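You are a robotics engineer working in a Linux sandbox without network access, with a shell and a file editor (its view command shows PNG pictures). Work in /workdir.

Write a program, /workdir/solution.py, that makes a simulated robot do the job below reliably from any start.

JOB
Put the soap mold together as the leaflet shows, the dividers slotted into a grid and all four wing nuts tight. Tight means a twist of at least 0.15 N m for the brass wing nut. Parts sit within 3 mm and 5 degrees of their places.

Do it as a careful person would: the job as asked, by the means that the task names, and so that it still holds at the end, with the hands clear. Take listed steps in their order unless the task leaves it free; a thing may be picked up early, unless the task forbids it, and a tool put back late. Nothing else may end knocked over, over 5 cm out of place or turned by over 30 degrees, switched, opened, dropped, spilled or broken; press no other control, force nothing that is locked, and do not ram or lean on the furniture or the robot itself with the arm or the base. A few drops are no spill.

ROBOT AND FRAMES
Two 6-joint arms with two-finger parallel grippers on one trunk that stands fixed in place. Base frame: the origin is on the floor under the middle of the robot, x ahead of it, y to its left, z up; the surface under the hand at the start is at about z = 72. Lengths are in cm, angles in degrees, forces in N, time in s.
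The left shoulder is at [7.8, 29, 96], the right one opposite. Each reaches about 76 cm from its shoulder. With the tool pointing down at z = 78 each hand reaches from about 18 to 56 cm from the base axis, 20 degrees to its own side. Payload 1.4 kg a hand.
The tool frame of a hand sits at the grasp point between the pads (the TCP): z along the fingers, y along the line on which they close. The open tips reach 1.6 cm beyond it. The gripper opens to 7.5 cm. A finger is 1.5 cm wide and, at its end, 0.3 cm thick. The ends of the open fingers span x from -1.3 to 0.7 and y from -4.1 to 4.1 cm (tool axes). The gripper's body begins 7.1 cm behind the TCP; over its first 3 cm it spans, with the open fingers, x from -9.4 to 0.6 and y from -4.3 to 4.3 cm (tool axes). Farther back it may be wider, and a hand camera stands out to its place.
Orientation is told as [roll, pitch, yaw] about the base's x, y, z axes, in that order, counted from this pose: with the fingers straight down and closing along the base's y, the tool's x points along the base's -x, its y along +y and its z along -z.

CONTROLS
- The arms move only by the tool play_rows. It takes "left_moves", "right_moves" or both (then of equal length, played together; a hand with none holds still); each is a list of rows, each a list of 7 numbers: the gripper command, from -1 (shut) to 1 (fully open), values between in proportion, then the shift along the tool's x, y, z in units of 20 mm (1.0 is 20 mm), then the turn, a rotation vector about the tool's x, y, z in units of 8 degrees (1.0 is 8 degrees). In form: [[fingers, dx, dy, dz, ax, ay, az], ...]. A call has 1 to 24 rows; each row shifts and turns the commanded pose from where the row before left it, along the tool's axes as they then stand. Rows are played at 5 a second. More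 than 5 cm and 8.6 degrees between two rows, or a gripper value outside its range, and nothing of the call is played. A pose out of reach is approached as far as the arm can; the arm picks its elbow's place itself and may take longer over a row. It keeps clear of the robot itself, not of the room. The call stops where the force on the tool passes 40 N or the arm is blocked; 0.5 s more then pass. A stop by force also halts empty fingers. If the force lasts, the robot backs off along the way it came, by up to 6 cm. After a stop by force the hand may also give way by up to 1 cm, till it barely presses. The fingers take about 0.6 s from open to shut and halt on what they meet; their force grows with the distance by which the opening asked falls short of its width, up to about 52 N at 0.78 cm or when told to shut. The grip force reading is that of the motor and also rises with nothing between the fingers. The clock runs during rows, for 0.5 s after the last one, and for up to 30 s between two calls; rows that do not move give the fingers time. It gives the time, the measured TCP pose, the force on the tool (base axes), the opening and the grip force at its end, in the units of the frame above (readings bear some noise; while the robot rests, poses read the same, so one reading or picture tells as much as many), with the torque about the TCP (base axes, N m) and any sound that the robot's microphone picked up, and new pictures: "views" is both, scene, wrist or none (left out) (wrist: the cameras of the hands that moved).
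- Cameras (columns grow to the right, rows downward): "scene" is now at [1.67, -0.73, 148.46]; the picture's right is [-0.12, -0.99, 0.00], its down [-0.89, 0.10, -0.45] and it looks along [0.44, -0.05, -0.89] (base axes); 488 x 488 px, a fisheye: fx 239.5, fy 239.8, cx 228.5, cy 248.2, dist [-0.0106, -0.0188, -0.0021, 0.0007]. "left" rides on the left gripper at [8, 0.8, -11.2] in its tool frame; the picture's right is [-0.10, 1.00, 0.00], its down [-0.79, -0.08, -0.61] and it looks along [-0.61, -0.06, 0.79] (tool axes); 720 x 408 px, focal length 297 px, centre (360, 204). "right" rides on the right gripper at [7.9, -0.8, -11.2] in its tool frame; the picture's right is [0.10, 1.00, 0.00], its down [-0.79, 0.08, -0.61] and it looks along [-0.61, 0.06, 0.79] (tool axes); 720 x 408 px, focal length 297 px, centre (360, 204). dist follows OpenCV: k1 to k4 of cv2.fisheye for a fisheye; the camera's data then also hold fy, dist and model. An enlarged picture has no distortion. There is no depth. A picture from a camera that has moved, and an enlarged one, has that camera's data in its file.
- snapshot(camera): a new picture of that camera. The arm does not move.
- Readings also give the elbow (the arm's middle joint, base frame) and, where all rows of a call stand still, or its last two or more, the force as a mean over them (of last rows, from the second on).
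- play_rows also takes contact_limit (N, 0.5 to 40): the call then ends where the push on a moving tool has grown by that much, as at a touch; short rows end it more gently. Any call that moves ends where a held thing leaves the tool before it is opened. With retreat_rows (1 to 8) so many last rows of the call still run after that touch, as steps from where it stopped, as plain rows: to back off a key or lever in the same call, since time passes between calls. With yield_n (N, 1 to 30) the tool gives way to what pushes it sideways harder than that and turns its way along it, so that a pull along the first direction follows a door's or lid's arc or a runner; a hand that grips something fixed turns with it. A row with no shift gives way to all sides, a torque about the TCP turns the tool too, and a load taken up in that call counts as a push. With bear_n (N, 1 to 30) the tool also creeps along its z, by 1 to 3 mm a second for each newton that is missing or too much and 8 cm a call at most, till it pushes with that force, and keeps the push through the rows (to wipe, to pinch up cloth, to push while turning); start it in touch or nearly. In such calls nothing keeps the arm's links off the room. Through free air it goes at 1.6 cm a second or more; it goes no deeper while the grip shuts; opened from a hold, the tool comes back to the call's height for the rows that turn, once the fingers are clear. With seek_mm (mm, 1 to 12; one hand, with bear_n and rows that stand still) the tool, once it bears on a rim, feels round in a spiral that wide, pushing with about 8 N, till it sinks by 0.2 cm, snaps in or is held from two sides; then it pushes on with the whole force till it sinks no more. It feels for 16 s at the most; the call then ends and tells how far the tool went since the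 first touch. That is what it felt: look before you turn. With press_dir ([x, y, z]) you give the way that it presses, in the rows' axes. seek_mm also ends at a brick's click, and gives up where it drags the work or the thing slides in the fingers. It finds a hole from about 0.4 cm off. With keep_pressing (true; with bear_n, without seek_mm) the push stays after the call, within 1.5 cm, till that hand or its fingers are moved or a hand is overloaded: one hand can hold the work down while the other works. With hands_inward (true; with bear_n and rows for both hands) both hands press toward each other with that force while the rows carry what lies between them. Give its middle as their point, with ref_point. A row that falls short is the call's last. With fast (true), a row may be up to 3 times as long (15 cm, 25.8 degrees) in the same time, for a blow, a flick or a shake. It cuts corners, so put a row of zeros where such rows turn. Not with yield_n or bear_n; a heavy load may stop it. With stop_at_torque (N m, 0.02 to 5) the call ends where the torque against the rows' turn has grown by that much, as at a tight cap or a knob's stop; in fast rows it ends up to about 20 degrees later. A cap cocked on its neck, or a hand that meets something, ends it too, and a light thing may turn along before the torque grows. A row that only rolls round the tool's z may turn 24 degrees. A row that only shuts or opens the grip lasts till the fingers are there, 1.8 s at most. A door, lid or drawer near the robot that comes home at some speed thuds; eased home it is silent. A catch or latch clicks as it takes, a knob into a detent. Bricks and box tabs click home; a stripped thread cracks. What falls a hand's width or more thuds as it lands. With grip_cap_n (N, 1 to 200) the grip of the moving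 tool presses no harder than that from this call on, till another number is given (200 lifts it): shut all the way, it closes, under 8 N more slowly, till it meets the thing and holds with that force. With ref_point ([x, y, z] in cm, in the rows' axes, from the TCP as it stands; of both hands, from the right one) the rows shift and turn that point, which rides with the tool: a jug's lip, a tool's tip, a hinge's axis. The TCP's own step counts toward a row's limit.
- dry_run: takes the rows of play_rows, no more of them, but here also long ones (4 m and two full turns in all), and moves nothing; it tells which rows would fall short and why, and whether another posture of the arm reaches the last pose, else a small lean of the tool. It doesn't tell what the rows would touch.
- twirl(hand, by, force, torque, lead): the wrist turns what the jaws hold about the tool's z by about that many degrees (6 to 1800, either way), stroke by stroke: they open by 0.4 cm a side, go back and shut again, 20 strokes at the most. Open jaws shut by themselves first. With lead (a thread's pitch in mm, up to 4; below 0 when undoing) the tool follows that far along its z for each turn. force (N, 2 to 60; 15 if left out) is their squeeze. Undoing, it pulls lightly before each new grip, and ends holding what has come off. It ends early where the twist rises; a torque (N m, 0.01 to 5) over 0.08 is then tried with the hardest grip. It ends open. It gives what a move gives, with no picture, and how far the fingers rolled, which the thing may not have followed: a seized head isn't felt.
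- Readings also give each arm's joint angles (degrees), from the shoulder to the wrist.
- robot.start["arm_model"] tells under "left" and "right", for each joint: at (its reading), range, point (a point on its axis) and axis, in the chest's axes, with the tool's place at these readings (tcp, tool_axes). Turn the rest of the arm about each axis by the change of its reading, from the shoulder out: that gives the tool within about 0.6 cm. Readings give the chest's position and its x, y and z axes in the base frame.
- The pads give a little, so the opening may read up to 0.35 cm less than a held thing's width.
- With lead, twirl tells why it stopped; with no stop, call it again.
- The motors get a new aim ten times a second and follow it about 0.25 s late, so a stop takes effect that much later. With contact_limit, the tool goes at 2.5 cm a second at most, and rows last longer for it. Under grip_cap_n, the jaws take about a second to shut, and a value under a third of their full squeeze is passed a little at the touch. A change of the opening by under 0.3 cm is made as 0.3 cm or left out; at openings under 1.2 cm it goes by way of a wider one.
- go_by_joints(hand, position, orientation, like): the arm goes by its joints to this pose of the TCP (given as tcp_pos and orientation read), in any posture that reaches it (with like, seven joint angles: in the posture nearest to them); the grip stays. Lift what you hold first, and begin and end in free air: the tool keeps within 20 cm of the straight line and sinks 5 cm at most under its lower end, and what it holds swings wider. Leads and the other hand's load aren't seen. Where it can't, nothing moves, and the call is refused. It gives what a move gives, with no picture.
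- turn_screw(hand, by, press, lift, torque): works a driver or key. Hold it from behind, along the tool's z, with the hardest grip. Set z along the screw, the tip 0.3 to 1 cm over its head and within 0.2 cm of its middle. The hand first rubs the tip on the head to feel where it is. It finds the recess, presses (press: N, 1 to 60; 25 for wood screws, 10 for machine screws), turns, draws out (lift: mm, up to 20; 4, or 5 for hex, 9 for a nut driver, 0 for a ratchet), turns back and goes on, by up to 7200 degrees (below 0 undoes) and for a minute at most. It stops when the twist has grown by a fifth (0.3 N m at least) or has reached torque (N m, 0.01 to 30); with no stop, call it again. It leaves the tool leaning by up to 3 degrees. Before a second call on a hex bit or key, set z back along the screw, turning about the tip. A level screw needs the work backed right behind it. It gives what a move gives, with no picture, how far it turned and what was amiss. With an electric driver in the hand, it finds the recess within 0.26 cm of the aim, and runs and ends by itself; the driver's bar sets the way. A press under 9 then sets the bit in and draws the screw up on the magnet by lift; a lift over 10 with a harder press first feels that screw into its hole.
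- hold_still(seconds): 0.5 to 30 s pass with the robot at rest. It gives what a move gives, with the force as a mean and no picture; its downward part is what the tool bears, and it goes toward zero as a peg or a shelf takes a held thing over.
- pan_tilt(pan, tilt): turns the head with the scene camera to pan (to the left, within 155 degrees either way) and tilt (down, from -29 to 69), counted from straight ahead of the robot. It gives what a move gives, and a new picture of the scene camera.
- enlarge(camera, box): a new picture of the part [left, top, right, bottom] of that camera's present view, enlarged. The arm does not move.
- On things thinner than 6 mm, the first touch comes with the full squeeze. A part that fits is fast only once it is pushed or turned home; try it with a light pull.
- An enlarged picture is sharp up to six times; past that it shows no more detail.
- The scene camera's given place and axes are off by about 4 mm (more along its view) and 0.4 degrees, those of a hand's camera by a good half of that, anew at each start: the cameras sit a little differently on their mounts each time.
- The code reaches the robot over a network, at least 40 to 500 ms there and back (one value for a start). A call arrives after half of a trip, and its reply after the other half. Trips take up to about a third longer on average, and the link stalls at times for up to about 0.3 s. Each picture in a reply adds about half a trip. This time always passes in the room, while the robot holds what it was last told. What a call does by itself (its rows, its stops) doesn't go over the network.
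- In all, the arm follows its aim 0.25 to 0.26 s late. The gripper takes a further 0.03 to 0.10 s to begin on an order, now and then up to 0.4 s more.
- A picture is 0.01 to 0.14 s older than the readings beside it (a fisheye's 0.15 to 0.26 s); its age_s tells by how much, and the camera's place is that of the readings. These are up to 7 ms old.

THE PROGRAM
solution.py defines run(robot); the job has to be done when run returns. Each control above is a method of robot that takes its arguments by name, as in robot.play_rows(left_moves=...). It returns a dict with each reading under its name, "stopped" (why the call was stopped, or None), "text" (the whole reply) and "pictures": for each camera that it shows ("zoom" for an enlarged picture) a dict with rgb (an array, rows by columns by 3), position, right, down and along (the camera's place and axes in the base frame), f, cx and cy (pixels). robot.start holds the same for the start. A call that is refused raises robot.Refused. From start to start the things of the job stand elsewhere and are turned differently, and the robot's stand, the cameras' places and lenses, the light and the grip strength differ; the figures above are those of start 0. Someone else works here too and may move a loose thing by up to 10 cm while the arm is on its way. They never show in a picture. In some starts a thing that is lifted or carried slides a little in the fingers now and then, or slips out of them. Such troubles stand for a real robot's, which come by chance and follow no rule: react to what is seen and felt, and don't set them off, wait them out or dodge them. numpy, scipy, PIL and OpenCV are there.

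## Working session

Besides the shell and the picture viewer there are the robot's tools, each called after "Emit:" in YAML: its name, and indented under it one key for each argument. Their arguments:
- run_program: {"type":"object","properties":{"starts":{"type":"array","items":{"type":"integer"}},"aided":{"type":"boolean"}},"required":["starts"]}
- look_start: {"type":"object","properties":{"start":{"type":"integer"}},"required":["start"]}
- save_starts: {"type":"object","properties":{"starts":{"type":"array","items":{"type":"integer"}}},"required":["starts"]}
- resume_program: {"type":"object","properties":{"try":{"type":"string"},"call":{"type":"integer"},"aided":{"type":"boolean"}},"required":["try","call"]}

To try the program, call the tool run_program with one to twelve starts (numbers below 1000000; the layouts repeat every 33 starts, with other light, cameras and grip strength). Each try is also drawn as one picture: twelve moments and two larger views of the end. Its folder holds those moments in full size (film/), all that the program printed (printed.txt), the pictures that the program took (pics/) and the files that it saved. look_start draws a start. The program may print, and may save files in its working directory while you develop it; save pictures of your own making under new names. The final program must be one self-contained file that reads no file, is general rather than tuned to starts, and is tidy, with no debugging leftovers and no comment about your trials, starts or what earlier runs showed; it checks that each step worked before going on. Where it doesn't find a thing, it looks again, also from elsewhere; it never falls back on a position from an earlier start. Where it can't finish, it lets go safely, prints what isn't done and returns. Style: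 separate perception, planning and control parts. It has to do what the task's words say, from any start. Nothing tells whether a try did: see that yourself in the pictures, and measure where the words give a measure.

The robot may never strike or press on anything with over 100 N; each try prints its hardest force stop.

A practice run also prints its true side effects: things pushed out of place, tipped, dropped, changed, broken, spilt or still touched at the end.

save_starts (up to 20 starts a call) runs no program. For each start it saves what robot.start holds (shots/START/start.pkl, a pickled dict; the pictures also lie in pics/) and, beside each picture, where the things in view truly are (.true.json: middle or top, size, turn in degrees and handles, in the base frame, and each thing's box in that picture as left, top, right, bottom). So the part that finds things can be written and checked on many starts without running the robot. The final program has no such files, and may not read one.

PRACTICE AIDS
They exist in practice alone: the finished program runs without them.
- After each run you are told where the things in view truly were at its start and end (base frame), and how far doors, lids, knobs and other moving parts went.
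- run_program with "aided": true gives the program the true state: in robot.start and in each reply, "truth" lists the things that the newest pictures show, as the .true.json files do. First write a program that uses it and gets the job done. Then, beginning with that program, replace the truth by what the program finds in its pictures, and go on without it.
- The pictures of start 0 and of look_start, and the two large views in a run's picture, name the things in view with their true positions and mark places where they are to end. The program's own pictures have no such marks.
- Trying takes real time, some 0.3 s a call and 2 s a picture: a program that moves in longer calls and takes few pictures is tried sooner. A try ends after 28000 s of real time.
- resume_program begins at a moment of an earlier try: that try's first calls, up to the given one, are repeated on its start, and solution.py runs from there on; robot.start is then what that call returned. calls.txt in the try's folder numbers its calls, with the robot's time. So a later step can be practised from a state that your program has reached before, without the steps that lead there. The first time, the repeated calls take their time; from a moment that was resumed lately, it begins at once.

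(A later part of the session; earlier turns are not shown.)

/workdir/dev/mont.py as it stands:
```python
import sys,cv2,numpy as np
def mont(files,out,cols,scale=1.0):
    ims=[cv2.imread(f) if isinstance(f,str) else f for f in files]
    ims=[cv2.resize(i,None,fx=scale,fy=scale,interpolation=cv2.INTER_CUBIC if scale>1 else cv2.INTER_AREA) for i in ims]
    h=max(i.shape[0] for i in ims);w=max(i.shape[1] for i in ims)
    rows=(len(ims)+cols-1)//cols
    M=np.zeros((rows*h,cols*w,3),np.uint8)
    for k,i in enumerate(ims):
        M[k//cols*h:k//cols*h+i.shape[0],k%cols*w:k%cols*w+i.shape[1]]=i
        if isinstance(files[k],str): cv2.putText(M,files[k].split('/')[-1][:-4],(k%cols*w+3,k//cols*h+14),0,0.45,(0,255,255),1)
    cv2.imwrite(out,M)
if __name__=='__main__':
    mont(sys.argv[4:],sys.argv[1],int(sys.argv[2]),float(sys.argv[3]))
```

```bash
cd /workdir; ls runs/054_start103 runs/054_start103/film | head -40; cat runs/054_start103/printed.txt; wc -l runs/054_start103/calls.txt; ls runs/054_start103/pics | wc -l; cat dev/src/b_models.py | sed -n 1,214p
```

```text
runs/054_start103:
calls.txt
film
film.png
pics
printed.txt
solution.py

runs/054_start103/film:
00_0s.png
01_80s.png
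02_119s.png
03_211s.png
04_349s.png
05_482s.png
06_741s.png
07_962s.png
08_1184s.png
09_1472s.png
10_1723s.png
11_2099s.png
Setback at 292 s: the short wall did not come to sit well in the fingers.
Setback at 1558 s: the nut is not where it was.
Setback at 1617 s: the nut did not come to sit well in the fingers.
Setback at 1662 s: the nut is not where it was.
Setback at 1697 s: the nut did not come to sit well in the fingers.
The mold is together and all four wing nuts are tight.
1121 runs/054_start103/calls.txt
534
# ======================================================================================
# Models of the kit and of the gripper, as unions of convex solids
# ======================================================================================

TABLE_Z = 72.0
PLATE = np.array([20.9, 28.9, 2.4])
STUD_X, STUD_Y, STUD_TOP = 8.6, 11.3, 9.65
WALL_HEIGHT, DIVIDER_HEIGHT, BAR_HEIGHT = 5.0, 4.4, 1.2
NUT_SEAT = PLATE[2] + WALL_HEIGHT + BAR_HEIGHT
HOLE_SIDE = 0.3                       # a long wall's holes lie this far behind its middle
WHITE_PLACES = (-2.467, 2.467)
GREEN_PLACES = (-6.48, -2.16, 2.16, 6.48)
RACK_PITCH, RACK_FLOOR = 4.2, 0.8
HUB, HUB_HEIGHT, WING_SPAN = 1.5, 1.07, 3.4   # a nut's hub and wings

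TABLE, PINE, OAK, RACK, DARK, GREEN, WHITE, SHEET, LINER, BRASS, STEEL, HOLE, FINGER, ROBOT, UNKNOWN = range(15)


class Solid:
    """The convex hull of some corners: its face planes and its edges.

    A decal is a thin patch that shows only its upper (1) or lower (-1) outline.
    """

    def __init__(self, corners, material, decal=0):
        corners = np.array(corners, float)
        hull = ConvexHull(corners)
        _, first, face = np.unique(hull.equations.round(4) + 0.0, axis=0, return_index=True,
                                   return_inverse=True)
        self.corners, self.material = corners[hull.vertices], material
        self.planes = hull.equations[first]
        self.edges = []
        for i, j in zip(*np.nonzero(hull.neighbors > np.arange(len(face))[:, None])):
            normals = self.planes[face[[i, hull.neighbors[i, j]]], :3]
            if normals[0] @ normals[1] < 0.9999 and not (decal and (decal * normals[:, 2]).max() < 0.5):
                self.edges.append((*corners[np.delete(hull.simplices[i], j)], *normals))


def box(x, y, z, material, decal=0):
    return Solid(list(itertools.product(x, y, z)), material, decal)


def slab(outline, y, material):
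    """An outline in x and z, drawn out along y."""
    return Solid([(x, side, z) for x, z in outline for side in y], material)


def round_solid(x, y, rings, material, decal=0, sides=12):
    """A body of revolution about an upright axis, from (height, radius) pairs."""
    angles = (np.arange(sides) + 0.5) * 2 * np.pi / sides
    grow = 2 / (1 + np.cos(np.pi / sides))
    return Solid([(x + grow * r * np.cos(a), y + grow * r * np.sin(a), z)
                  for z, r in rings for a in angles], material, decal)


def panel(x0, x1, z0, z1, cuts):
    """A rectangle with its corners cut: bottom left, bottom right, top right, top left."""
    a, b, c, d = cuts
    return [(x0, z0 + a), (x0 + a, z0), (x1 - b, z0), (x1, z0 + b),
            (x1, z1 - c), (x1 - c, z1), (x0 + d, z1), (x0, z1 - d)]


def both(half):
    return (-half, half)


class Shape:
    """Solids, with points spread along their edges for matching against pictures.

    On edges that are shorter than a length, the points count for more.
    """

    def __init__(self, solids, spacing=0.2, short=0.01):
        self.solids = solids
        rows = []
        for solid in solids:
            for a, b, n1, n2 in solid.edges:
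                stress = np.clip(short / length(b - a), 1, 4)
                count = max(1, int(round(length(b - a) / spacing * stress)))
                for i in range(count):
                    rows.append(np.r_[a + (b - a) * (i + 0.5) / count, unit(b - a), n1, n2,
                                      length(b - a) / count * stress, (i * 0.618034 + len(rows) * 1e-9) % 1])
        rows = np.array(rows)
        self.points, self.tangents = rows[:, 0:3], rows[:, 3:6]
        self.normals1, self.normals2 = rows[:, 6:9], rows[:, 9:12]
        self.spacing, self.rank = rows[:, 12], rows[:, 13]
        self.crease = (self.normals1 * self.normals2).sum(1) < 0.8
        corners = np.vstack([solid.corners for solid in solids])
        self.low, self.high = corners.min(0), corners.max(0)
        self.corners = np.array(list(itertools.product(*zip(self.low, self.high))))


def base_shape():
    top = PLATE[2]
    solids = [box(both(PLATE[0] / 2), both(PLATE[1] / 2), (0.25, top), OAK),
              box(both(6.53), both(10.03), (top, top + 0.01), LINER, decal=1)]
    for x, y in itertools.product(both(STUD_X), both(STUD_Y)):
        solids.append(round_solid(x, y, [(top, 0.32), (STUD_TOP - 0.15, 0.32), (STUD_TOP, 0.2)], STEEL))
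    return Shape(solids)


def long_wall_shape():
    h, cut, near, far = WALL_HEIGHT / 2, 0.12, STUD_Y - 0.74, STUD_Y + 0.74
    solids = [box(both(13.4), (-0.6, 1.1), both(h), PINE),
              slab(panel(-near, near, -h, h, [cut] * 4), (-1.1, -0.6), PINE),
              slab(panel(far, 13.4, -h, h, [cut, 0, 0, cut]), (-1.1, -0.6), PINE),
              slab(panel(-13.4, -far, -h, h, [0, cut, cut, 0]), (-1.1, -0.6), PINE)]
    solids += [round_solid(x, HOLE_SIDE, [(h, 0.33), (h + 0.01, 0.33)], HOLE, decal=1)
               for x in both(STUD_Y)]
    return Shape(solids)


def short_wall_shape():
    h, cut, lead = WALL_HEIGHT / 2, 0.3, 0.1
    near, far = WHITE_PLACES[1] - 0.25, WHITE_PLACES[1] + 0.25
    return Shape([slab(panel(-7.65, 7.65, -h, h, [cut] * 4), (-0.18, 0.7), PINE),
                  slab(panel(-near, near, -h, h, [lead] * 4), (-0.7, -0.18), PINE),
                  slab(panel(far, 7.65, -h, h, [lead, cut, cut, lead]), (-0.7, -0.18), PINE),
                  slab(panel(-7.65, -far, -h, h, [cut, lead, lead, cut]), (-0.7, -0.18), PINE)])


def divider_shape(half, slots, up, material):
    """A divider whose slots open upward (up = 1) or downward (up = -1)."""
    h, cut, lead = DIVIDER_HEIGHT / 2, 0.25, 0.2
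    stops = [-half] + [x + side for x in slots for side in both(0.24)] + [half]
    outlines = [panel(-half, half, -h, -0.05, [cut, cut, 0, 0])]
    outlines += [panel(a, b, -0.05, h, [0, 0, cut if b == half else lead, cut if a == -half else lead])
                 for a, b in zip(stops[::2], stops[1::2])]
    return Shape([slab([(x, up * z) for x, z in outline], both(0.2), material) for outline in outlines], short=1.6)


def bar_shape():
    h = BAR_HEIGHT / 2
    return Shape([box(both(9.9), both(1.0), both(h), DARK)]
                 + [round_solid(x, 0, [(h, 0.33), (h + 0.01, 0.33)], HOLE, decal=1)
                    for x in both(STUD_X)])


def nut_shape():
    """The origin is the middle of the hub's underside; the wings spread along x and rise along z."""
    wing = [(0.7, 0.3), (1.5, 0.7), (WING_SPAN / 2, 1.53), (1.33, 1.9), (0.62, 1.03)]
    return Shape([round_solid(0, 0, [(0, HUB / 2), (0.95, HUB / 2), (HUB_HEIGHT, 0.63)], BRASS, sides=16),
                  round_solid(0, 0, [(HUB_HEIGHT, 0.33), (HUB_HEIGHT + 0.01, 0.33)], UNKNOWN, decal=1),
                  round_solid(0, 0, [(-0.01, 0.39), (0, 0.39)], UNKNOWN, decal=-1)]
                 + [slab([(side * x, z) for x, z in wing], both(0.15), BRASS) for side in both(1)],
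                 spacing=0.1)


def rack_shape(half_x, half_y, rail_x):
    """A divider holder; its dividers run along x."""
    return Shape([box(both(half_x), both(half_y), (0, RACK_FLOOR), RACK)]
                 + [box((x - 0.6, x + 0.6), both(half_y), (RACK_FLOOR, 2.0), RACK) for x in both(rail_x)])


SHAPES = {
    "base": base_shape(),
    "long wall": long_wall_shape(),
    "short wall": short_wall_shape(),
    "white divider": divider_shape(10.9, GREEN_PLACES, 1, WHITE),
    "green divider": divider_shape(7.1, WHITE_PLACES, -1, GREEN),
    "bar": bar_shape(),
    "nut": nut_shape(),
    "white rack": rack_shape(9.0, 4.2, 7.9),
    "green rack": rack_shape(5.2, 8.4, 4.1),
    "leaflet": Shape([slab([(0, 0), (0, 0.4), (14.0, 26.5), (14.5, 26.3)], both(21.0), SHEET)], spacing=0.5),
}
RACK_HOMES = {kind: [frame((0, (i - (count - 1) / 2) * RACK_PITCH, RACK_FLOOR + DIVIDER_HEIGHT / 2)) for i in range(count)]
              for kind, count in (("white rack", 2), ("green rack", 4))}
REVERSIBLE = ("long wall", "short wall", "bar")        # the same either way up
HALF_ROLL, END_OVER_END = frame(rotation=turn(X * np.pi)), frame(rotation=turn(Y * np.pi))

FINGER_TIP = np.array([0.1, 0.0, 1.55])
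FINGER_SECTIONS = [(1.55, -0.52, 0.24), (-1.14, -2.52, 0.72), (-3.9, -4.24, 1.87), (-6.3, -9.0, 2.6)]


def finger_shape(side, material, sections):
    """A finger in tool axes, with its pad at y = 0, from sections of (z, least x, thickness)."""
    return Shape([Solid([(x, side * y, z) for z, back, thick in pair for x in (back, 0.7) for y in (0, thick)],
                        material) for pair in zip(sections, sections[1:])])


FINGERS = {side: finger_shape(side, ROBOT, FINGER_SECTIONS) for side in both(1)}
PALM = Shape([box((-9.4, 0.7), both(4.3), (-10.1, -6.3), ROBOT),
              round_solid(-4.4, 0, [(-19.5, 3.2), (-10.1, 3.2)], ROBOT)], spacing=1.0)
CAMERA_STICK = Shape([box((6.3, 9.6), both(2.2), (-13.5, -9.9), ROBOT),
                      box((0.0, 7.0), both(1.5), (-14.0, -11.0), ROBOT)], spacing=1.0)
ARM_LINKS = [Shape([round_solid(0, 0, [(-4.5, radius), (span + 4.5, radius)], ROBOT, sides=8)], spacing=5.0)
             for span, radius in ((26.4, 5.0), (25.2, 6.0), (7.4, 4.8))]


class Body:
    """A thing in the room with its believed pose."""

    def __init__(self, kind, pose, shape=None):
        self.kind, self.pose = kind, pose
        self.shape = shape or SHAPES[kind]
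        self.setbacks = []                # the arms and grasps with which handling it has failed
        self.bad_rests = []               # the places at which it has not come to rest as it was set down

    @property
    def position(self):
        return self.pose[:3, 3]

    @property
    def fallen(self):
        """Whether it is a wall, a divider or a bar that does not stand upright."""
        return self.kind != "nut" and self.pose[2, 2] < 0.998


def gripper_bodies(tool, width):
    return [Body("robot", tool @ frame((0, side * width / 2, 0)), FINGERS[side]) for side in both(1)] \
        + [Body("robot", tool, PALM)]
```

View /workdir/runs/054_start103/film.png

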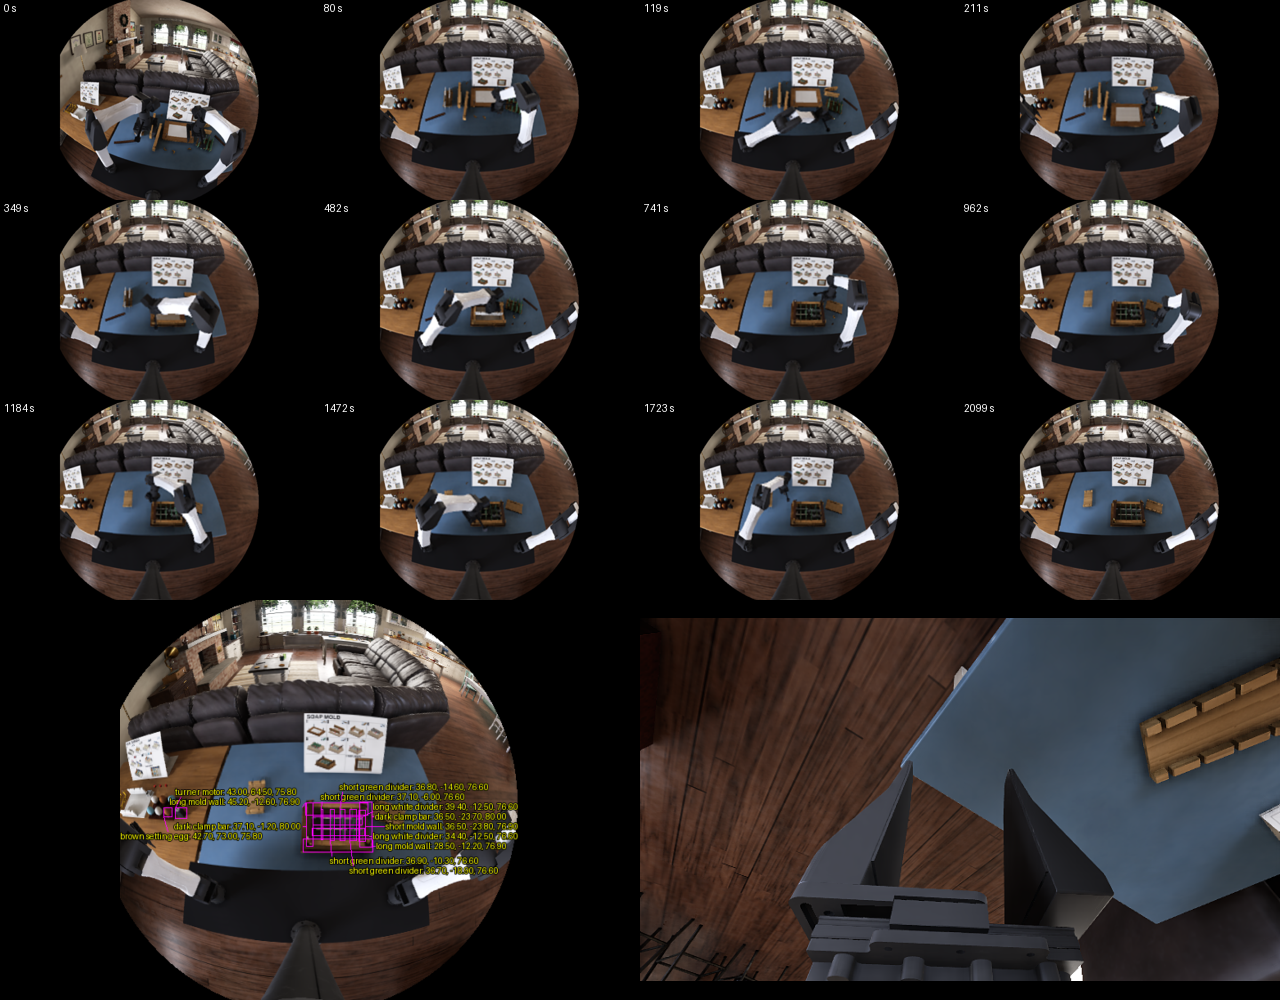

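```bash
cd /workdir/runs/054_start103; head -3 calls.txt | cut -c1-200; awk '{print}' calls.txt | cut -c1-110 | sed -n '130,290p' | grep -n -E "snapshot|enlarge|pan_tilt" | awk -F: '{print $2 $3}' | cut -c1-80 | head -90; ls pics | sed -n '100,260p' | grep png | tr '\n' ' '
```

```text
1 4.0 s play_rows
2 5.2 s pan_tilt
3 5.3 s enlarge
133 267.5 s snapshot
134 267.6 s enlarge
139 285.5 s snapshot
140 285.6 s enlarge
147 297.8 s enlarge
148 297.9 s enlarge
149 297.9 s enlarge
150 299.3 s enlarge
153 304.7 s snapshot
156 313.3 s snapshot
160 333.5 s snapshot
161 333.6 s enlarge
168 348.8 s snapshot
169 348.9 s enlarge
175 357.1 s snapshot
176 357.2 s enlarge
179 368.8 s snapshot
180 368.9 s enlarge
186 378.6 s snapshot
188 384.1 s snapshot
189 384.2 s enlarge
196 401.8 s snapshot
197 401.9 s enlarge
198 405.1 s snapshot
204 412.7 s snapshot
205 412.9 s enlarge
210 428.4 s snapshot
211 428.5 s enlarge
216 438.9 s snapshot
217 439.0 s enlarge
229 456.8 s snapshot
230 456.9 s enlarge
233 467.1 s snapshot
234 467.2 s enlarge
239 478.8 s snapshot
240 478.9 s enlarge
245 486.6 s snapshot
246 486.7 s enlarge
248 492.7 s snapshot
249 492.8 s enlarge
254 503.2 s snapshot
255 503.3 s enlarge
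260 510.9 s snapshot
261 511.0 s enlarge
265 523.6 s snapshot
266 523.7 s enlarge
271 535.2 s snapshot
272 535.3 s enlarge
283 550.0 s snapshot
284 550.1 s enlarge
286 554.7 s snapshot
287 554.8 s enlarge
1009_zoom.png 1019_right.png 1020_zoom.png 1025_right.png 1026_zoom.png 104_left.png 1055_right.png 1056_zoom.png 106_right.png 1091_right.png 1092_zoom.png 1119_right.png 1120_zoom.png 1122_right.png 1123_zoom.png 1128_right.png 1129_zoom.png 1136_right.png 1137_zoom.png 1140_right.png 1141_zoom.png 1146_right.png 1147_zoom.png 1157_right.png 1158_zoom.png 1163_left.png 1164_zoom.png 1169_left.png 1170_zoom.png 117_left.png 1180_left.png 1181_zoom.png 118_zoom.png 123_right.png 124_zoom.png 130_right.png 131_zoom.png 137_right.png 138_zoom.png 143_left.png 144_zoom.png 150_left.png 151_zoom.png 157_left.png 158_zoom.png 164_right.png 165_zoom.png 173_zoom.png 174_zoom.png 175_zoom.png 176_zoom.png 179_right.png 183_right.png 188_right.png 189_zoom.png 197_right.png 198_zoom.png 204_right.png 205_zoom.png 209_right.png 210_zoom.png 216_right.png 218_right.png 219_zoom.png 227_left.png 228_zoom.png 229_left.png 236_left.png 237_zoom.png 242_right.png 243_zoom.png 249_right.png 250_zoom.png 263_right.png 264_zoom.png 267_left.png 268_zoom.png 273_left.png 274_zoom.png 280_left.png 281_zoom.png 
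```

```bash
cd /workdir/runs/054_start103/pics; python3 /workdir/dev/mont.py /tmp/m.png 3 0.72 157_left.png 164_right.png 165_zoom.png 174_zoom.png 179_right.png 188_right.png 218_right.png 227_left.png 236_left.png 249_right.png 263_right.png 264_zoom.png 273_left.png 280_left.png 281_zoom.png
```

```text
(no output)
```

View /tmp/m.png

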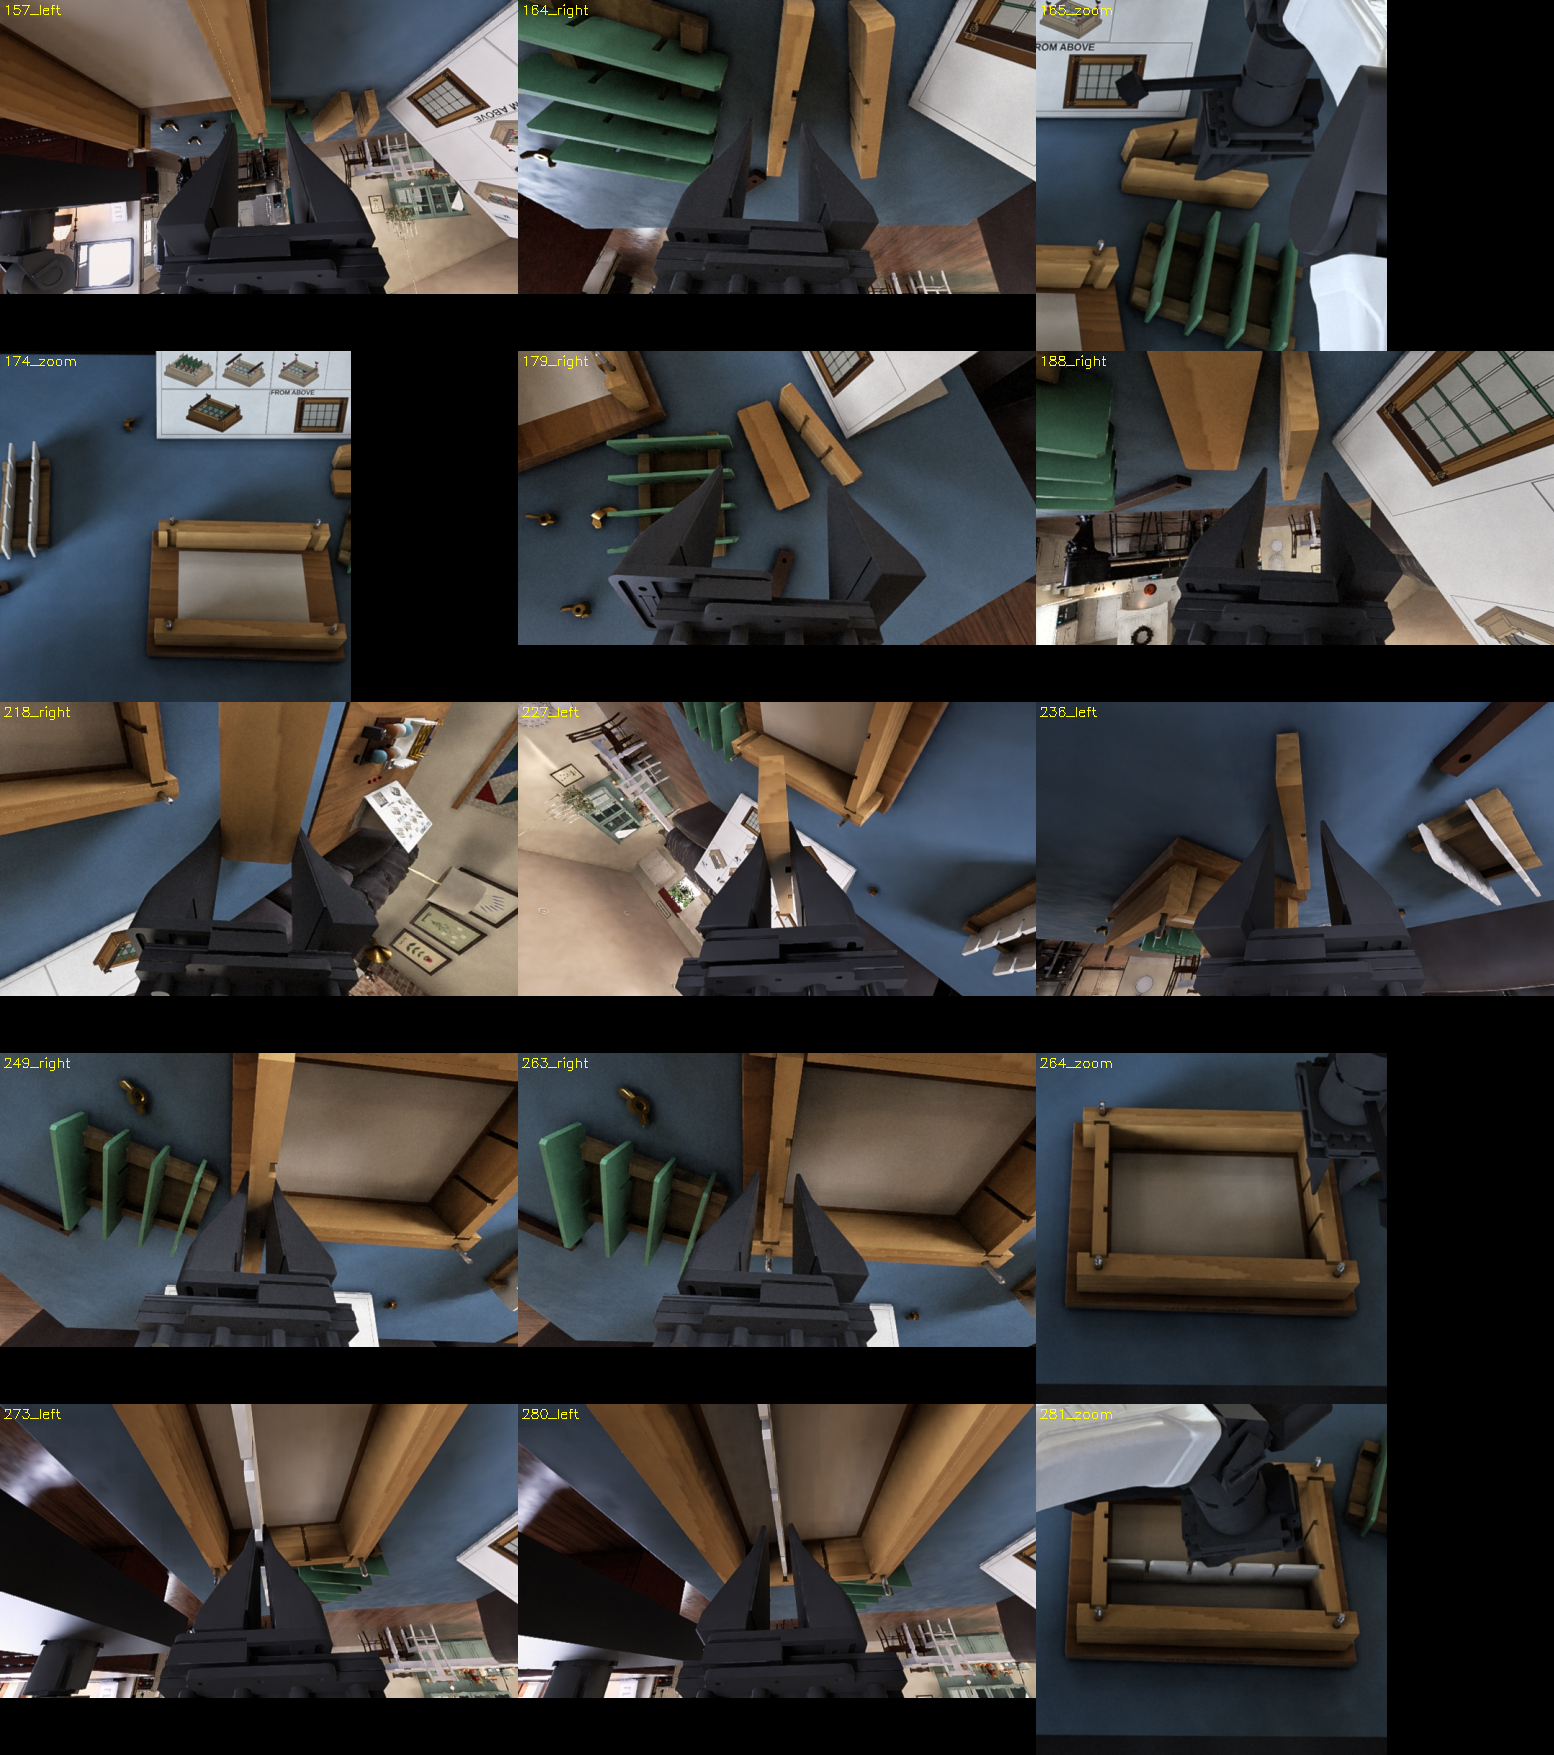

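```bash
cd /workdir/dev; grep -n "REVERSIBLE\|END_OVER_END\|HALF_ROLL" src/*; cat src/c_vision3.py | sed -n 60,136p
```

```text
src/b_models.py:169:REVERSIBLE = ("long wall", "short wall", "bar")        # the same either way up
src/b_models.py:170:HALF_ROLL, END_OVER_END = frame(rotation=turn(X * np.pi)), frame(rotation=turn(Y * np.pi))
src/c_vision3.py:117:    for pose, flip in itertools.product(poses, (np.eye(4), HALF_ROLL)[:1 + (kind != "bar")]):
src/c_vision3.py:120:            if kind in REVERSIBLE and body.pose[2, 2] < 0:
src/c_vision3.py:121:                body.pose = body.pose @ END_OVER_END
src/e_plan.py:189:    return np.concatenate([top_grasps(kind), END_OVER_END @ top_grasps(kind)]
src/e_plan.py:509:        costs = np.tile(costs, 1 + (self.upset and self.kind in REVERSIBLE))
src/h_skills.py:61:    if kind in REVERSIBLE and hold[2, 2] > 0.5:
src/h_skills.py:62:        hold = hold @ END_OVER_END
    inner = carried(poses, hull * np.maximum(half - 0.25, 0))
    poses[:, 2, 3] = (terrain.heights(inner) - points[..., 2]).max(1)
    return poses


def likely_poses(evidence, kind, terrain, near):
    """Poses of a part that cover most of the evidence, best first, by many random climbs; near is where it was lost."""
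    random = np.random.default_rng(2)
    middles, areas = surface_patches(SHAPES[kind])

    def rate(guesses):
        poses = dropped_poses(kind, terrain, guesses)
        points, normals = carried(poses, middles), areas @ poses[:, :3, :3].transpose(0, 2, 1)
        away = np.linalg.norm(guesses[:, :2] - near[:2], axis=1)
        return sum(e.worth(points, normals) for e in evidence) * (0.96 + 0.04 * is_level(poses)) / (1 + (away / 40) ** 2)

    def varied(guesses, scale):
        steps = random.standard_normal(guesses.shape) * scale * (0.8, 0.8, 6 * DEG, 6 * DEG, 20 * DEG)
        steps[:, 3:] *= random.random((len(guesses), 2)) < 0.35
        guesses = guesses + steps
        guesses[:, :2] += (random.standard_normal(len(guesses)) * 1.5 * scale * [np.cos(guesses[:, 2]), np.sin(guesses[:, 2])]).T
        square = random.random(len(guesses)) < 0.2
        guesses[square, 3:] = np.rint(guesses[square, 3:] / (np.pi / 2)) * np.pi / 2
        return guesses

    spots = np.vstack([e.spots(6000 // len(evidence), random) for e in evidence])
    turns = random.random((len(spots), 3)) * (np.pi, 0, 0) + random.integers(2, size=(len(spots), 1)) * Z * np.pi / 2
    guesses = varied(np.column_stack([spots[:, :2], turns]), 1.5)
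    worths = rate(guesses)
    for scale, climbers in zip(np.geomspace(1.5, 0.15, 14), np.geomspace(300, 20, 14).astype(int)):
        best = np.argsort(-worths)[:climbers]
        tries = varied(np.repeat(guesses[best], 12, axis=0), scale)
        tries[::12] = guesses[best]
        rated = rate(tries).reshape(climbers, 12)
        guesses, worths = tries.reshape(climbers, 12, 5)[np.arange(climbers), rated.argmax(1)], rated.max(1)
    order = np.argsort(-worths)
    guesses = guesses[order[worths[order] > 0.5 * worths.max()]]
    squared = [np.r_[guess[:3], guess[3] * keep, roll] for guess in guesses[:1] for keep in (0, 1) for roll in (0, np.pi / 2)]
    found = []
    for pose in dropped_poses(kind, terrain, np.vstack([guesses[:1], *squared, guesses[1:]])) if len(guesses) else ():
        if all(apart(kind, pose, other) > 0.6 for other in found):
            found.append(pose)
    return found


def apart(kind, pose, other):
    """How far the bounds of a part at one pose are from those at another, at most."""
    corners = SHAPES[kind].corners
    return np.linalg.norm(apply(pose, corners)[:, None] - apply(other, corners), axis=2).min(1).max()


def identify_fallen(views, kind, known, table, terrain, near):
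    """The part that best explains views from several sides, and the quality of its fit."""
    evidence = [Evidence(view, kind, known, table) for view in views]
    middles, areas = surface_patches(SHAPES[kind])
    poses = likely_poses(evidence, kind, terrain, near)[:8] + rack_slots(kind, known)
    rated = []
    for pose, flip in itertools.product(poses, (np.eye(4), HALF_ROLL)[:1 + (kind != "bar")]):
        for free in (False, True)[not is_level(pose):]:
            body = Body(kind, pose @ flip)
            if kind in REVERSIBLE and body.pose[2, 2] < 0:
                body.pose = body.pose @ END_OVER_END
            match = fit(views, [body], [tumbling(body) if free else sliding([body], 0.3, 1.5)], known, 2, gap=4.0)
            worth = sum(e.worth(apply(body.pose, middles), areas @ body.pose[:3, :3].T) for e in evidence)
            rated.append((match.quality() - 0.04 * free - 0.03 * (body.pose[2, 2] < -0.5), worth, body))
    enough = max(0.3 * max([worth for _, worth, _ in rated], default=0), 12)
    return max(((quality * ramp(worth, 0, enough), body) for quality, worth, body in rated),
               key=lambda pair: pair[0], default=(0, None))


def rack_slots(kind, known):
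    """The poses in the racks that a divider may have fallen back into."""
    racks = [body for body in known if body.kind in RACK_HOMES and body.kind == kind.replace("divider", "rack")]
    return [rack.pose @ home for rack in racks for home in RACK_HOMES[rack.kind]
            if all(length(body.position - apply(rack.pose, home[:3, 3])) > 1 for body in known)]
```

```bash
cd /workdir/dev; grep -n "^class \|^def \|^    def " src/e_plan.py | tr '\n' ';' | cut -c1-5000; echo; sed -n '/^class Route/,/^class Bench/p' src/e_plan.py | head -330
```

```text
26:def seats_of(kind):;45:def hand_points():;63:def box_points(shape, spacing):;70:def moved(poses, shift):;76:class Terrain:;85:    def __init__(self, bodies):;94:    def _raise(self, heights, pose, solid):;107:    def _cells(self, points):;111:    def heights(self, points):;114:    def clearance(self, points):;119:    def room(self, arm, tools, opening):;134:def shortage(have, plenty):;139:def reach_cost(arm, tools, rises=(0,), leeway=0.0):;149:def stretch_cost(arm, tools):;155:def pose_cost(arm, terrain, tools, opening, rises, leeway=0.0):;165:def signed(values):;169:def panel_grasps(kind, reach, tilts):;178:def top_grasps(kind):;185:def all_round_grasps(kind):;193:def pad_point(axes, up, rise):;201:def nut_grasps():;214:def pinches(grasps):;219:def from_top(grasps):;223:def grip_width(kind, grasps):;232:def grasp_cost(kind, grasps, fitting):;246:def resting_tools(kind, rests, grasps):;258:def jaws_round(body, tool):;273:class Pick:;278:    def __init__(self, arm, body, grasp, skew=np.zeros(3), opening=None):;282:    def skewed(self):;286:    def tool(self):;295:    def before(cls, tool):;299:    def cost(self, terrain):;318:def skews_for(body):;334:class Meetings:;344:    def __init__(self, arms, kind, grasps):;349: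    def _reach(self, arm, grasps):;357:    def _extents(self, grasps):;366:    def best(self, giver, onward, grasps=None):;384:class Drags:;395:    def __init__(self, arms, body, terrain):;401:    def _ways(self, arm):;409:    def _pressing(self, ways):;419:    def _sweeping(self, ways, ahead):;430:    def _touches(self, arm, shift):;441:    def awkwardness(self, shifts):;450:    def shifts(self):;465:    def best(self, shift):;484:class Route:;495:    def __init__(self, arms, body, goals, terrain, later=None, keep_free=()):;507:    def _all_round(self, costs):;512:    def _fitting(self, arm, grasps, leeway=0.0):;524:    def _free_rests(self, ways):;544:    def _setting_down(self, arm, grasps):;552:    def _explore(self):;577:    def _onward(self):;580:    def _best_pick(self, onward, skews, rolls, skew_costs):;604:    def pick(self):;615:    def drag(self):;629:    def move(self, arm):;643:    def aside(self, arm):;651:    def _rest_moves(self, arm, onward):;658:    def _cheapest(self, moves):;665:def on_table(points):;670:def within(outline, points):;676:def grown(outline, margin):;683:class SeatSearch:;690:    def __init__(self, sight, swings):;696:    def _nearness(self, places, width):;701:    def height(self):;705:    def drift(self):;709:    def aim(self):;718:    def missed(self):;731:def turning_cost(arm, nuts, grasps, leeway=0.0):;737:def stroke_start(arm, position):;744:def height_on_stud(nut):;748:def lowest_corner(tool):;753:def next_stroke(arm, nut):;760:def bar_touch(arm, nut, base):;767:def stroke_cost(arm, position):;773:def base_place_cost(arms, pose):;789:def corridor(base, goal):;794:def in_the_way(things, base, goal):;796:    def blocks(body):;803:def stud_grasp(arm, terrain, base, goal):;814:def base_goal(arms, things, base):;839:def viewpoint(arms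, terrain, point, eyes):;857:def joint_line(start, end, step=2.0 * DEG):;861:def nearest_joints(arm, goal):;868:def way_through_air(arm, terrain, goal):;873:    def room(path):;880:    def raised(joints, height, back):;

class Route:
    """The cheapest moves that bring a body to one of its goals.

    If need be it is set down and taken anew; a part that has fallen over is passed from hand to hand.
    """

    SET_DOWN = 1.5
    SPARE = 1.4          # how much wider than the part the fingers are when they let go
    AREA = ((24, 60), (-46, 46))
    STRAIGHT = np.zeros((1, 3)), np.zeros(1), np.zeros(1)          # no skew, no roll and no cost for them

    def __init__(self, arms, body, goals, terrain, later=None, keep_free=()):
        """A body that is only to be put aside comes with later: the terrain as it will be when it is taken again."""
        self.arms, self.body, self.kind, self.goals = arms, body, body.kind, np.array(goals)
        self.terrain, self.later, self.keep_free, self.clearing = terrain, later or terrain, keep_free, bool(later)
        held = [inverse(arm.hold) for arm in arms if arm.load is body]
        self.stands = not self.kind.endswith("divider")
        self.upset = self.kind != "nut" and (not (self.stands and from_top(held[0])) if held else body.fallen)
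        self.grasps = all_round_grasps(self.kind) if self.upset else GRASPS[self.kind]
        self.opening = HANDLING[self.kind].thickness + self.SPARE
        self.finish = self._all_round([self._fitting(arm, GRASPS[self.kind]).min(0, initial=np.inf) for arm in arms])
        self.rests = self.meetings = None

    def _all_round(self, costs):
        """Costs for each arm and each of the route's grasps, from those for the grasps that hold the part upright."""
        costs = np.tile(costs, 1 + (self.upset and self.kind in REVERSIBLE))
        return np.pad(costs, ((0, 0), (0, len(self.grasps) - costs.shape[1])), constant_values=np.inf)

    def _fitting(self, arm, grasps, leeway=0.0):
        """For each goal and grasp, the cost of fitting the part."""
        cost = np.tile(grasp_cost(self.kind, grasps, True), (len(self.goals), 1))
        if self.kind == "nut":
            cost += turning_cost(arm, self.goals[:, None], grasps, leeway)
        steady = np.isfinite(cost)
        tools = (self.goals[:, None] @ grasps)[steady]
        level = HANDLING[self.kind].level
        cost[steady] += pose_cost(arm, self.later, tools, self.opening - 0.4, (0, level + 1), leeway) \
            + stretch_cost(arm, moved(tools, Z * level))
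        return cost

    def _free_rests(self, ways):
        """Poses on the table, turned in some ways, at which the body has room all round."""
        homes = np.array([rest_pose(self.kind, turn(Z * yaw * DEG) @ way) for way in ways for yaw in range(0, 360, 20)])
        spots = np.array([(x, y, 0) for x in np.arange(*self.AREA[0], 3.0) for y in np.arange(*self.AREA[1], 3.0)])
        rests = moved(np.broadcast_to(homes, (len(spots), *homes.shape)), spots[:, None])
        points = carried(rests, box_points(self.body.shape, 3.0))
        points[..., 2] = TABLE_Z
        room = np.min([terrain.clearance(points) for terrain in (self.terrain, self.later)], 0).min(-1)
        free = (room > 1.5) & on_table(points).all(-1)
        for outline in self.keep_free:
            free &= ~within(outline, points).any(-1)
        usable = np.nonzero(free.any(1))[0]
        chosen, apart = [], np.full(len(usable), 8.0)
        worth = np.minimum(room[usable], 3).mean(1) / 3 * free[usable].mean(1) ** 0.3
        while len(chosen) < min(len(usable), 45):
            chosen.append(usable[np.argmax(apart * worth)])
            apart = np.minimum(apart, np.linalg.norm(spots[usable] - spots[chosen[-1]], axis=1))
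        rests, room = rests[chosen][free[chosen]], room[chosen][free[chosen]]
        return rests, shortage(room - 1.5, 1.5) * 0.5 + 1.5 * (rests[:, 2, 2] < 0.5)

    def _setting_down(self, arm, grasps):
        tools = resting_tools(self.kind, self.rests, grasps)
        toppling = np.outer(self.rests[:, 2, 2] > 0.9, pinches(grasps))
        cost = np.zeros(toppling.shape)
        for some, opening in ((toppling, HUB_HEIGHT + 0.3), (~toppling, grip_width(self.kind, grasps).max() + self.SPARE)):
            cost[some] = pose_cost(arm, self.terrain, tools[some], opening, (0, 3))
        return cost + self.cramped[:, None] + self.SET_DOWN

    def _explore(self):
        """Works out what it costs to finish from each rest, and with each grasp in hand if not at once."""
        if self.rests is not None:
            return
        self.rests, self.cramped = self._free_rests([np.eye(3), NUT_LYING][:1 + (self.kind == "nut")])
        grasps = GRASPS[self.kind]
        finish = self.finish[:, :len(grasps)]
        self.resting, holding = np.full(len(self.rests), np.inf), np.full_like(finish, np.inf)
        if len(self.rests) and self.stands:
            taking = np.array([pose_cost(arm, self.later, self.rests[:, None] @ grasps, self.opening + 0.6, (0, 3))
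                               for arm in self.arms])
            leaving = taking + self.cramped[:, None] + self.SET_DOWN
            if self.kind == "nut" or self.clearing:
                leaving = np.array([self._setting_down(arm, grasps) for arm in self.arms])
            taking += grasp_cost(self.kind, grasps, False)
            for _ in range(3):
                self.resting = (taking + np.minimum(finish, holding)[:, None]).min((0, 2))
                holding = (leaving + self.resting[:, None]).min(1)
        self.holding = self._all_round(holding)
        if self.upset:
            self.meetings = Meetings(self.arms, self.kind, self.grasps)
            for _ in range(3):
                passing = [self.meetings.best(arm, self._onward())[0] for arm in self.arms]
                self.holding = np.minimum(self.holding, passing)

    def _onward(self):
        return self.holding if self.clearing else np.minimum(self.finish, self.holding)

    def _best_pick(self, onward, skews, rolls, skew_costs):
        """The cheapest pick, given the cost of going on with each arm and grasp."""
        tools = level_pose(self.body) @ self.grasps
        pivots = carried(tools, GRIP_POINT[None])[:, 0]
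        turns = Rotation.from_rotvec(skews).as_matrix()[:, None]
        askew = np.tile(tools, (len(skews), 1, 1, 1))
        askew[..., :3, :3] = turns @ tools[:, :3, :3]
        askew[..., :3, 3] = pivots + (turns @ (tools[:, :3, 3] - pivots)[..., None])[..., 0]
        base = onward[:, None] + skew_costs[:, None] + grasp_cost(self.kind, self.grasps, False)
        base[:, (askew[..., 2, 2] > -0.35) | np.outer(rolls != 0, pinches(self.grasps) & self.upset)] = np.inf
        for arm, grasp in self.body.setbacks:
            base[self.arms.index(arm), :, np.abs(self.grasps - grasp).max((1, 2)) < 0.1] += 0.5
        guess = base + np.array([reach_cost(arm, askew, (0, 2)) for arm in self.arms])
        best, least = None, np.inf
        for index in np.argsort(guess, axis=None)[:1500]:
            a, s, g = np.unravel_index(index, guess.shape)
            if not guess[a, s, g] < least:
                break
            pick = Pick(self.arms[a], self.body, self.grasps[g], skews[s])
            cost = base[a, s, g] + pick.cost(self.terrain)
            if cost < least:
                best, least = pick, cost
        return least, best

    def pick(self):
        """The cost of the whole route and its first pick."""
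        cost, pick = (np.inf, None) if self.clearing else self._best_pick(self.finish, *self.STRAIGHT)
        if cost > self.SET_DOWN:
            self._explore()
            cost, pick = self._best_pick(self._onward(), *self.STRAIGHT)
        if cost > 3 * self.SET_DOWN + 2:
            onward = self._onward() if self.upset else self.holding + self.SET_DOWN * (self.kind == "nut")
            cost, pick = min((cost, pick), self._best_pick(onward, *skews_for(self.body)), key=lambda pair: pair[0])
        return cost, pick

    def drag(self):
        """The cost of the whole route if the body is first dragged to where it is easier to take, and that drag."""
        self._explore()
        body, options = self.body, [(np.inf, None)]
        drags = Drags(self.arms, body, self.terrain)
        for shift, awkwardness in drags.shifts():
            cost, drag = drags.best(shift)
            if np.isfinite(cost):
                self.body = Body(self.kind, shifted(body.pose, shift))
                onward = self._best_pick(self._onward(), *self.STRAIGHT)[0]
                options.append((cost + min(onward, 25) + awkwardness * (0.3 if onward < 25 else 3), drag))
        self.body = body
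        return min(options, key=lambda option: option[0])

    def move(self, arm):
        """The best move for the body in an arm's hand."""
        grasp = inverse(arm.hold)
        fitting = self._fitting(arm, grasp[None], 0.35)[:, 0] + (np.inf if self.clearing else 0)
        moves = [Move(cost, "fit", goal, None) for cost, goal in zip(fitting, self.goals)]
        if fitting.min(initial=np.inf) > self.SET_DOWN:
            self._explore()
            if self.kind == "nut" or from_top(grasp):
                moves += self._rest_moves(arm, self.resting)
            if self.meetings:
                (cost,), (pose,), (other,) = self.meetings.best(arm, self._onward(), grasp[None])
                moves.append(Move(cost, "pass", pose, other))
        return self._cheapest(moves)

    def aside(self, arm):
        """The best place for setting the body in an arm's hand down, in the way that the grasp allows."""
        self._explore()
        if self.kind == "nut" or from_top(inverse(arm.hold)):
            return self._cheapest(self._rest_moves(arm, np.minimum(self.resting, 20)))
        self.rests, self.cramped = self._free_rests([turn(X * quarter * np.pi / 2) for quarter in (1, 2, 3)])
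        return self._cheapest(self._rest_moves(arm, 0))

    def _rest_moves(self, arm, onward):
        costs = self._setting_down(arm, inverse(arm.hold)[None])[:, 0] + onward \
            + 0.004 * np.linalg.norm(self.rests[:, :3, 3] - self.body.position, axis=1)
        for place in self.body.bad_rests:
            costs += 0.5 * (np.linalg.norm(self.rests[:, :3, 3] - place, axis=1) < 10)
        return [Move(cost, "rest", rest, None) for cost, rest in zip(costs, self.rests)]

    def _cheapest(self, moves):
        moves = [move for move in moves if np.isfinite(move.cost)]
        if not moves:
            raise Trouble(f"no place to take the {self.kind} to")
        return min(moves, key=lambda move: move.cost)


def on_table(points):
    """Which points lie well within the table's top, and not too near the robot."""
    return (points[..., 0] > 18) & (np.abs(points[..., 1] + 4) < 55)


def within(outline, points):
    """Which points lie inside a convex outline, seen from above."""
    planes = ConvexHull(outline).equations
    return (points[..., :2] @ planes[:, :2].T + planes[:, 2] < 0).all(-1)


def grown(outline, margin):
    ring = margin * np.array([(np.cos(a), np.sin(a)) for a in np.arange(8) * np.pi / 4])
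    return cv2.convexHull((outline[:, None] + ring).reshape(-1, 2).astype(np.float32))[:, 0]


# ---- feeling for a seat ----

class SeatSearch:
    """Guesses at how far a seat is from where the pictures put it; each tap that misses thins them out.

    A guess is a shift in x, y and z and a swing of the part's ends. Pictures are least sure along their line of
    sight, and the height at which taps land tells about that.
    """

    def __init__(self, sight, swings):
        draws = np.random.default_rng(0).standard_t(3, (600, 5)).clip(-7, 7)
        self.guesses = draws[:, :4] * (0.06, 0.06, 0.07, 0.04 * swings) + 0.11 * draws[:, 4:] * np.r_[sight, 0]
        self.weights, self.heights, self.drifts = np.ones(len(draws)), [], []
        self.last = None                  # where the last tap was aimed and where it landed

    def _nearness(self, places, width):
        apart = places[..., None, :] - self.guesses
        return np.exp(-0.5 * ((np.hypot(apart[..., 0], apart[..., 1]) + np.abs(apart[..., 3])) / width) ** 2)

    @property
    def height(self):
        return float(np.median(self.heights + [0.0] * (len(self.heights) < 2)))

    @property
    def drift(self):
        """By how much taps tend to land off their aim."""
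        return sum(self.drifts[-5:], np.zeros(4)) / (len(self.drifts[-5:]) + 0.7) * (1, 1, 0, 1)

    def aim(self):
        belief = self.weights
        if self.heights:
            belief = belief * (0.003 + np.exp(-0.5 * ((self.guesses[:, 2] - np.median(self.heights)) / 0.1) ** 2))
        nearness = self._nearness(self.guesses, 0.13) * belief
        best = nearness[nearness.sum(1).argmax()]
        aim = best @ self.guesses / best.sum()
        return np.r_[aim[:2], self.height, aim[3]] - self.drift

    def missed(self):
        aim, landing = self.last
        self.weights = self.weights ** 0.98 * (1 - 0.65 * self._nearness(landing, 0.11))
        self.heights.append(landing[2])
        self.drifts.append(landing - aim)


# ---- the screwing stroke ----

WOUND_BACK = 95 * DEG          # the last joint's angle at the start of a stroke
CLEAR_OF_BAR = 0.14            # how much higher on its hub a nut is taken once it is down on its bar


def turning_cost(arm, nuts, grasps, leeway=0.0):
    """How awkward it is to give nuts at some poses a good half turn."""
    tools = np.array([nuts @ flat(0, 0, 0, angle) @ grasps for angle in np.linspace(0, -190 * DEG, 5)])
    return (reach_cost(arm, tools, (0, 3), leeway) + 0.5 * stretch_cost(arm, tools)).max(0)


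def stroke_start(arm, position):
    """The pose of a nut at which the hand on its hub has its wrist wound back."""
    poses = moved(SPINS, position)
    wrists = np.nan_to_num(arm.model.joints_for(poses @ HUB_GRASP)[:, 5])
    return poses[np.abs(wrists - WOUND_BACK).argmin()]


def height_on_stud(nut):
    return float(nut.position[2] - TABLE_Z - NUT_SEAT)


def lowest_corner(tool):
    """The lowest point of the shut fingers."""
    return min(apply(tool, PAD), key=lambda corner: corner[2])


def next_stroke(arm, nut):
    """The pose at which the hand takes a nut on its stud with the wrist wound back, and the turn it can then make."""
    start = yaw_of(stroke_start(arm, nut.position))
    short = (start - yaw_of(nut.pose) + 10 * DEG) % np.pi - 10 * DEG
    return flat(*nut.position + Z * (CLEAR_OF_BAR - 0.5 * height_on_stud(nut)), start - short) @ HUB_GRASP, short - np.pi


def bar_touch(arm, nut, base):
    """The pose at which one of the open fingers, round a nut on its stud, stands on the bar."""
    start = yaw_of(stroke_start(arm, nut.position))
    tool = flat(0, 0, 0, start - (start - yaw_of(base.pose) - np.pi / 2) % np.pi) @ HUB_GRASP
    return shifted(tool, nut.position - Z * height_on_stud(nut) - lowest_corner(tool))


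def stroke_cost(arm, position):
    return float(turning_cost(arm, stroke_start(arm, position), HUB_GRASP))


# ---- drawing the base within reach ----

def base_place_cost(arms, pose):
    """How awkward it is to reach all seats with the base at a pose."""
    cost = sum(min(stroke_cost(arm, apply(pose, seat[0][:3, 3])) for arm in arms) for seat in seats_of("nut"))
    for kind in HANDLING.keys() - {"nut"}:
        steady = GRASPS[kind][grasp_cost(kind, GRASPS[kind], True) < 0.3]
        for seat in seats_of(kind):
            tools = (pose @ np.array(seat))[:, None] @ steady
            costs = [np.min(reach_cost(arm, tools, (0, HANDLING[kind].level + 1))
                            + grasp_cost(kind, steady, True)) for arm in arms]
            cost += min(costs) + 0.3 * min(max(costs), 1)
    return cost


BURDENS = {"nut": 0.1, "bar": 1.0, "short wall": 1.0, "long wall": 1.2}      # of putting such a part aside


def corridor(base, goal):
    """The ground that the base sweeps on its way to a goal."""
    return cv2.convexHull(np.vstack([footprint(base), footprint(Body("base", goal))]))[:, 0]


def in_the_way(things, base, goal):
    """The things that the base would push on its way, or that would lie too near it to be taken."""
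    def blocks(body):
        near = {"nut": 3.5, "bar": 2.0}.get(body.kind, 0.7)
        zones = grown(corridor(base, goal), 0.6), grown(footprint(Body("base", goal)), near)
        return any(cv2.intersectConvexConvex(zone, footprint(body))[0] > 0.05 for zone in zones)
    return [body for body in things if body is not base and blocks(body)]


def stud_grasp(arm, terrain, base, goal):
    """The cost of drawing the base to a goal by the near stud on an arm's side, and the grasp in the base's axes."""
    options = []
    for tilt, yaw in itertools.product(np.arange(0, 46, 7.5) * DEG, np.array([0, -15, 15, -30]) * DEG * arm.side):
        axes = turn(Z * yaw) @ turn(Y * -tilt) @ TOOL_DOWN
        grasp = frame(np.array([-STUD_X, arm.side * STUD_Y, STUD_TOP - 3.0]) - axes @ GRIP_POINT, axes)
        tools = np.array([blend(base.pose, goal, share) @ grasp for share in np.linspace(0, 1, 6)])
        options.append((pose_cost(arm, terrain, tools, 2.6, (0, 3)).max() + 0.5 * (tilt + abs(yaw)), grasp))
    return min(options, key=lambda option: option[0])
```

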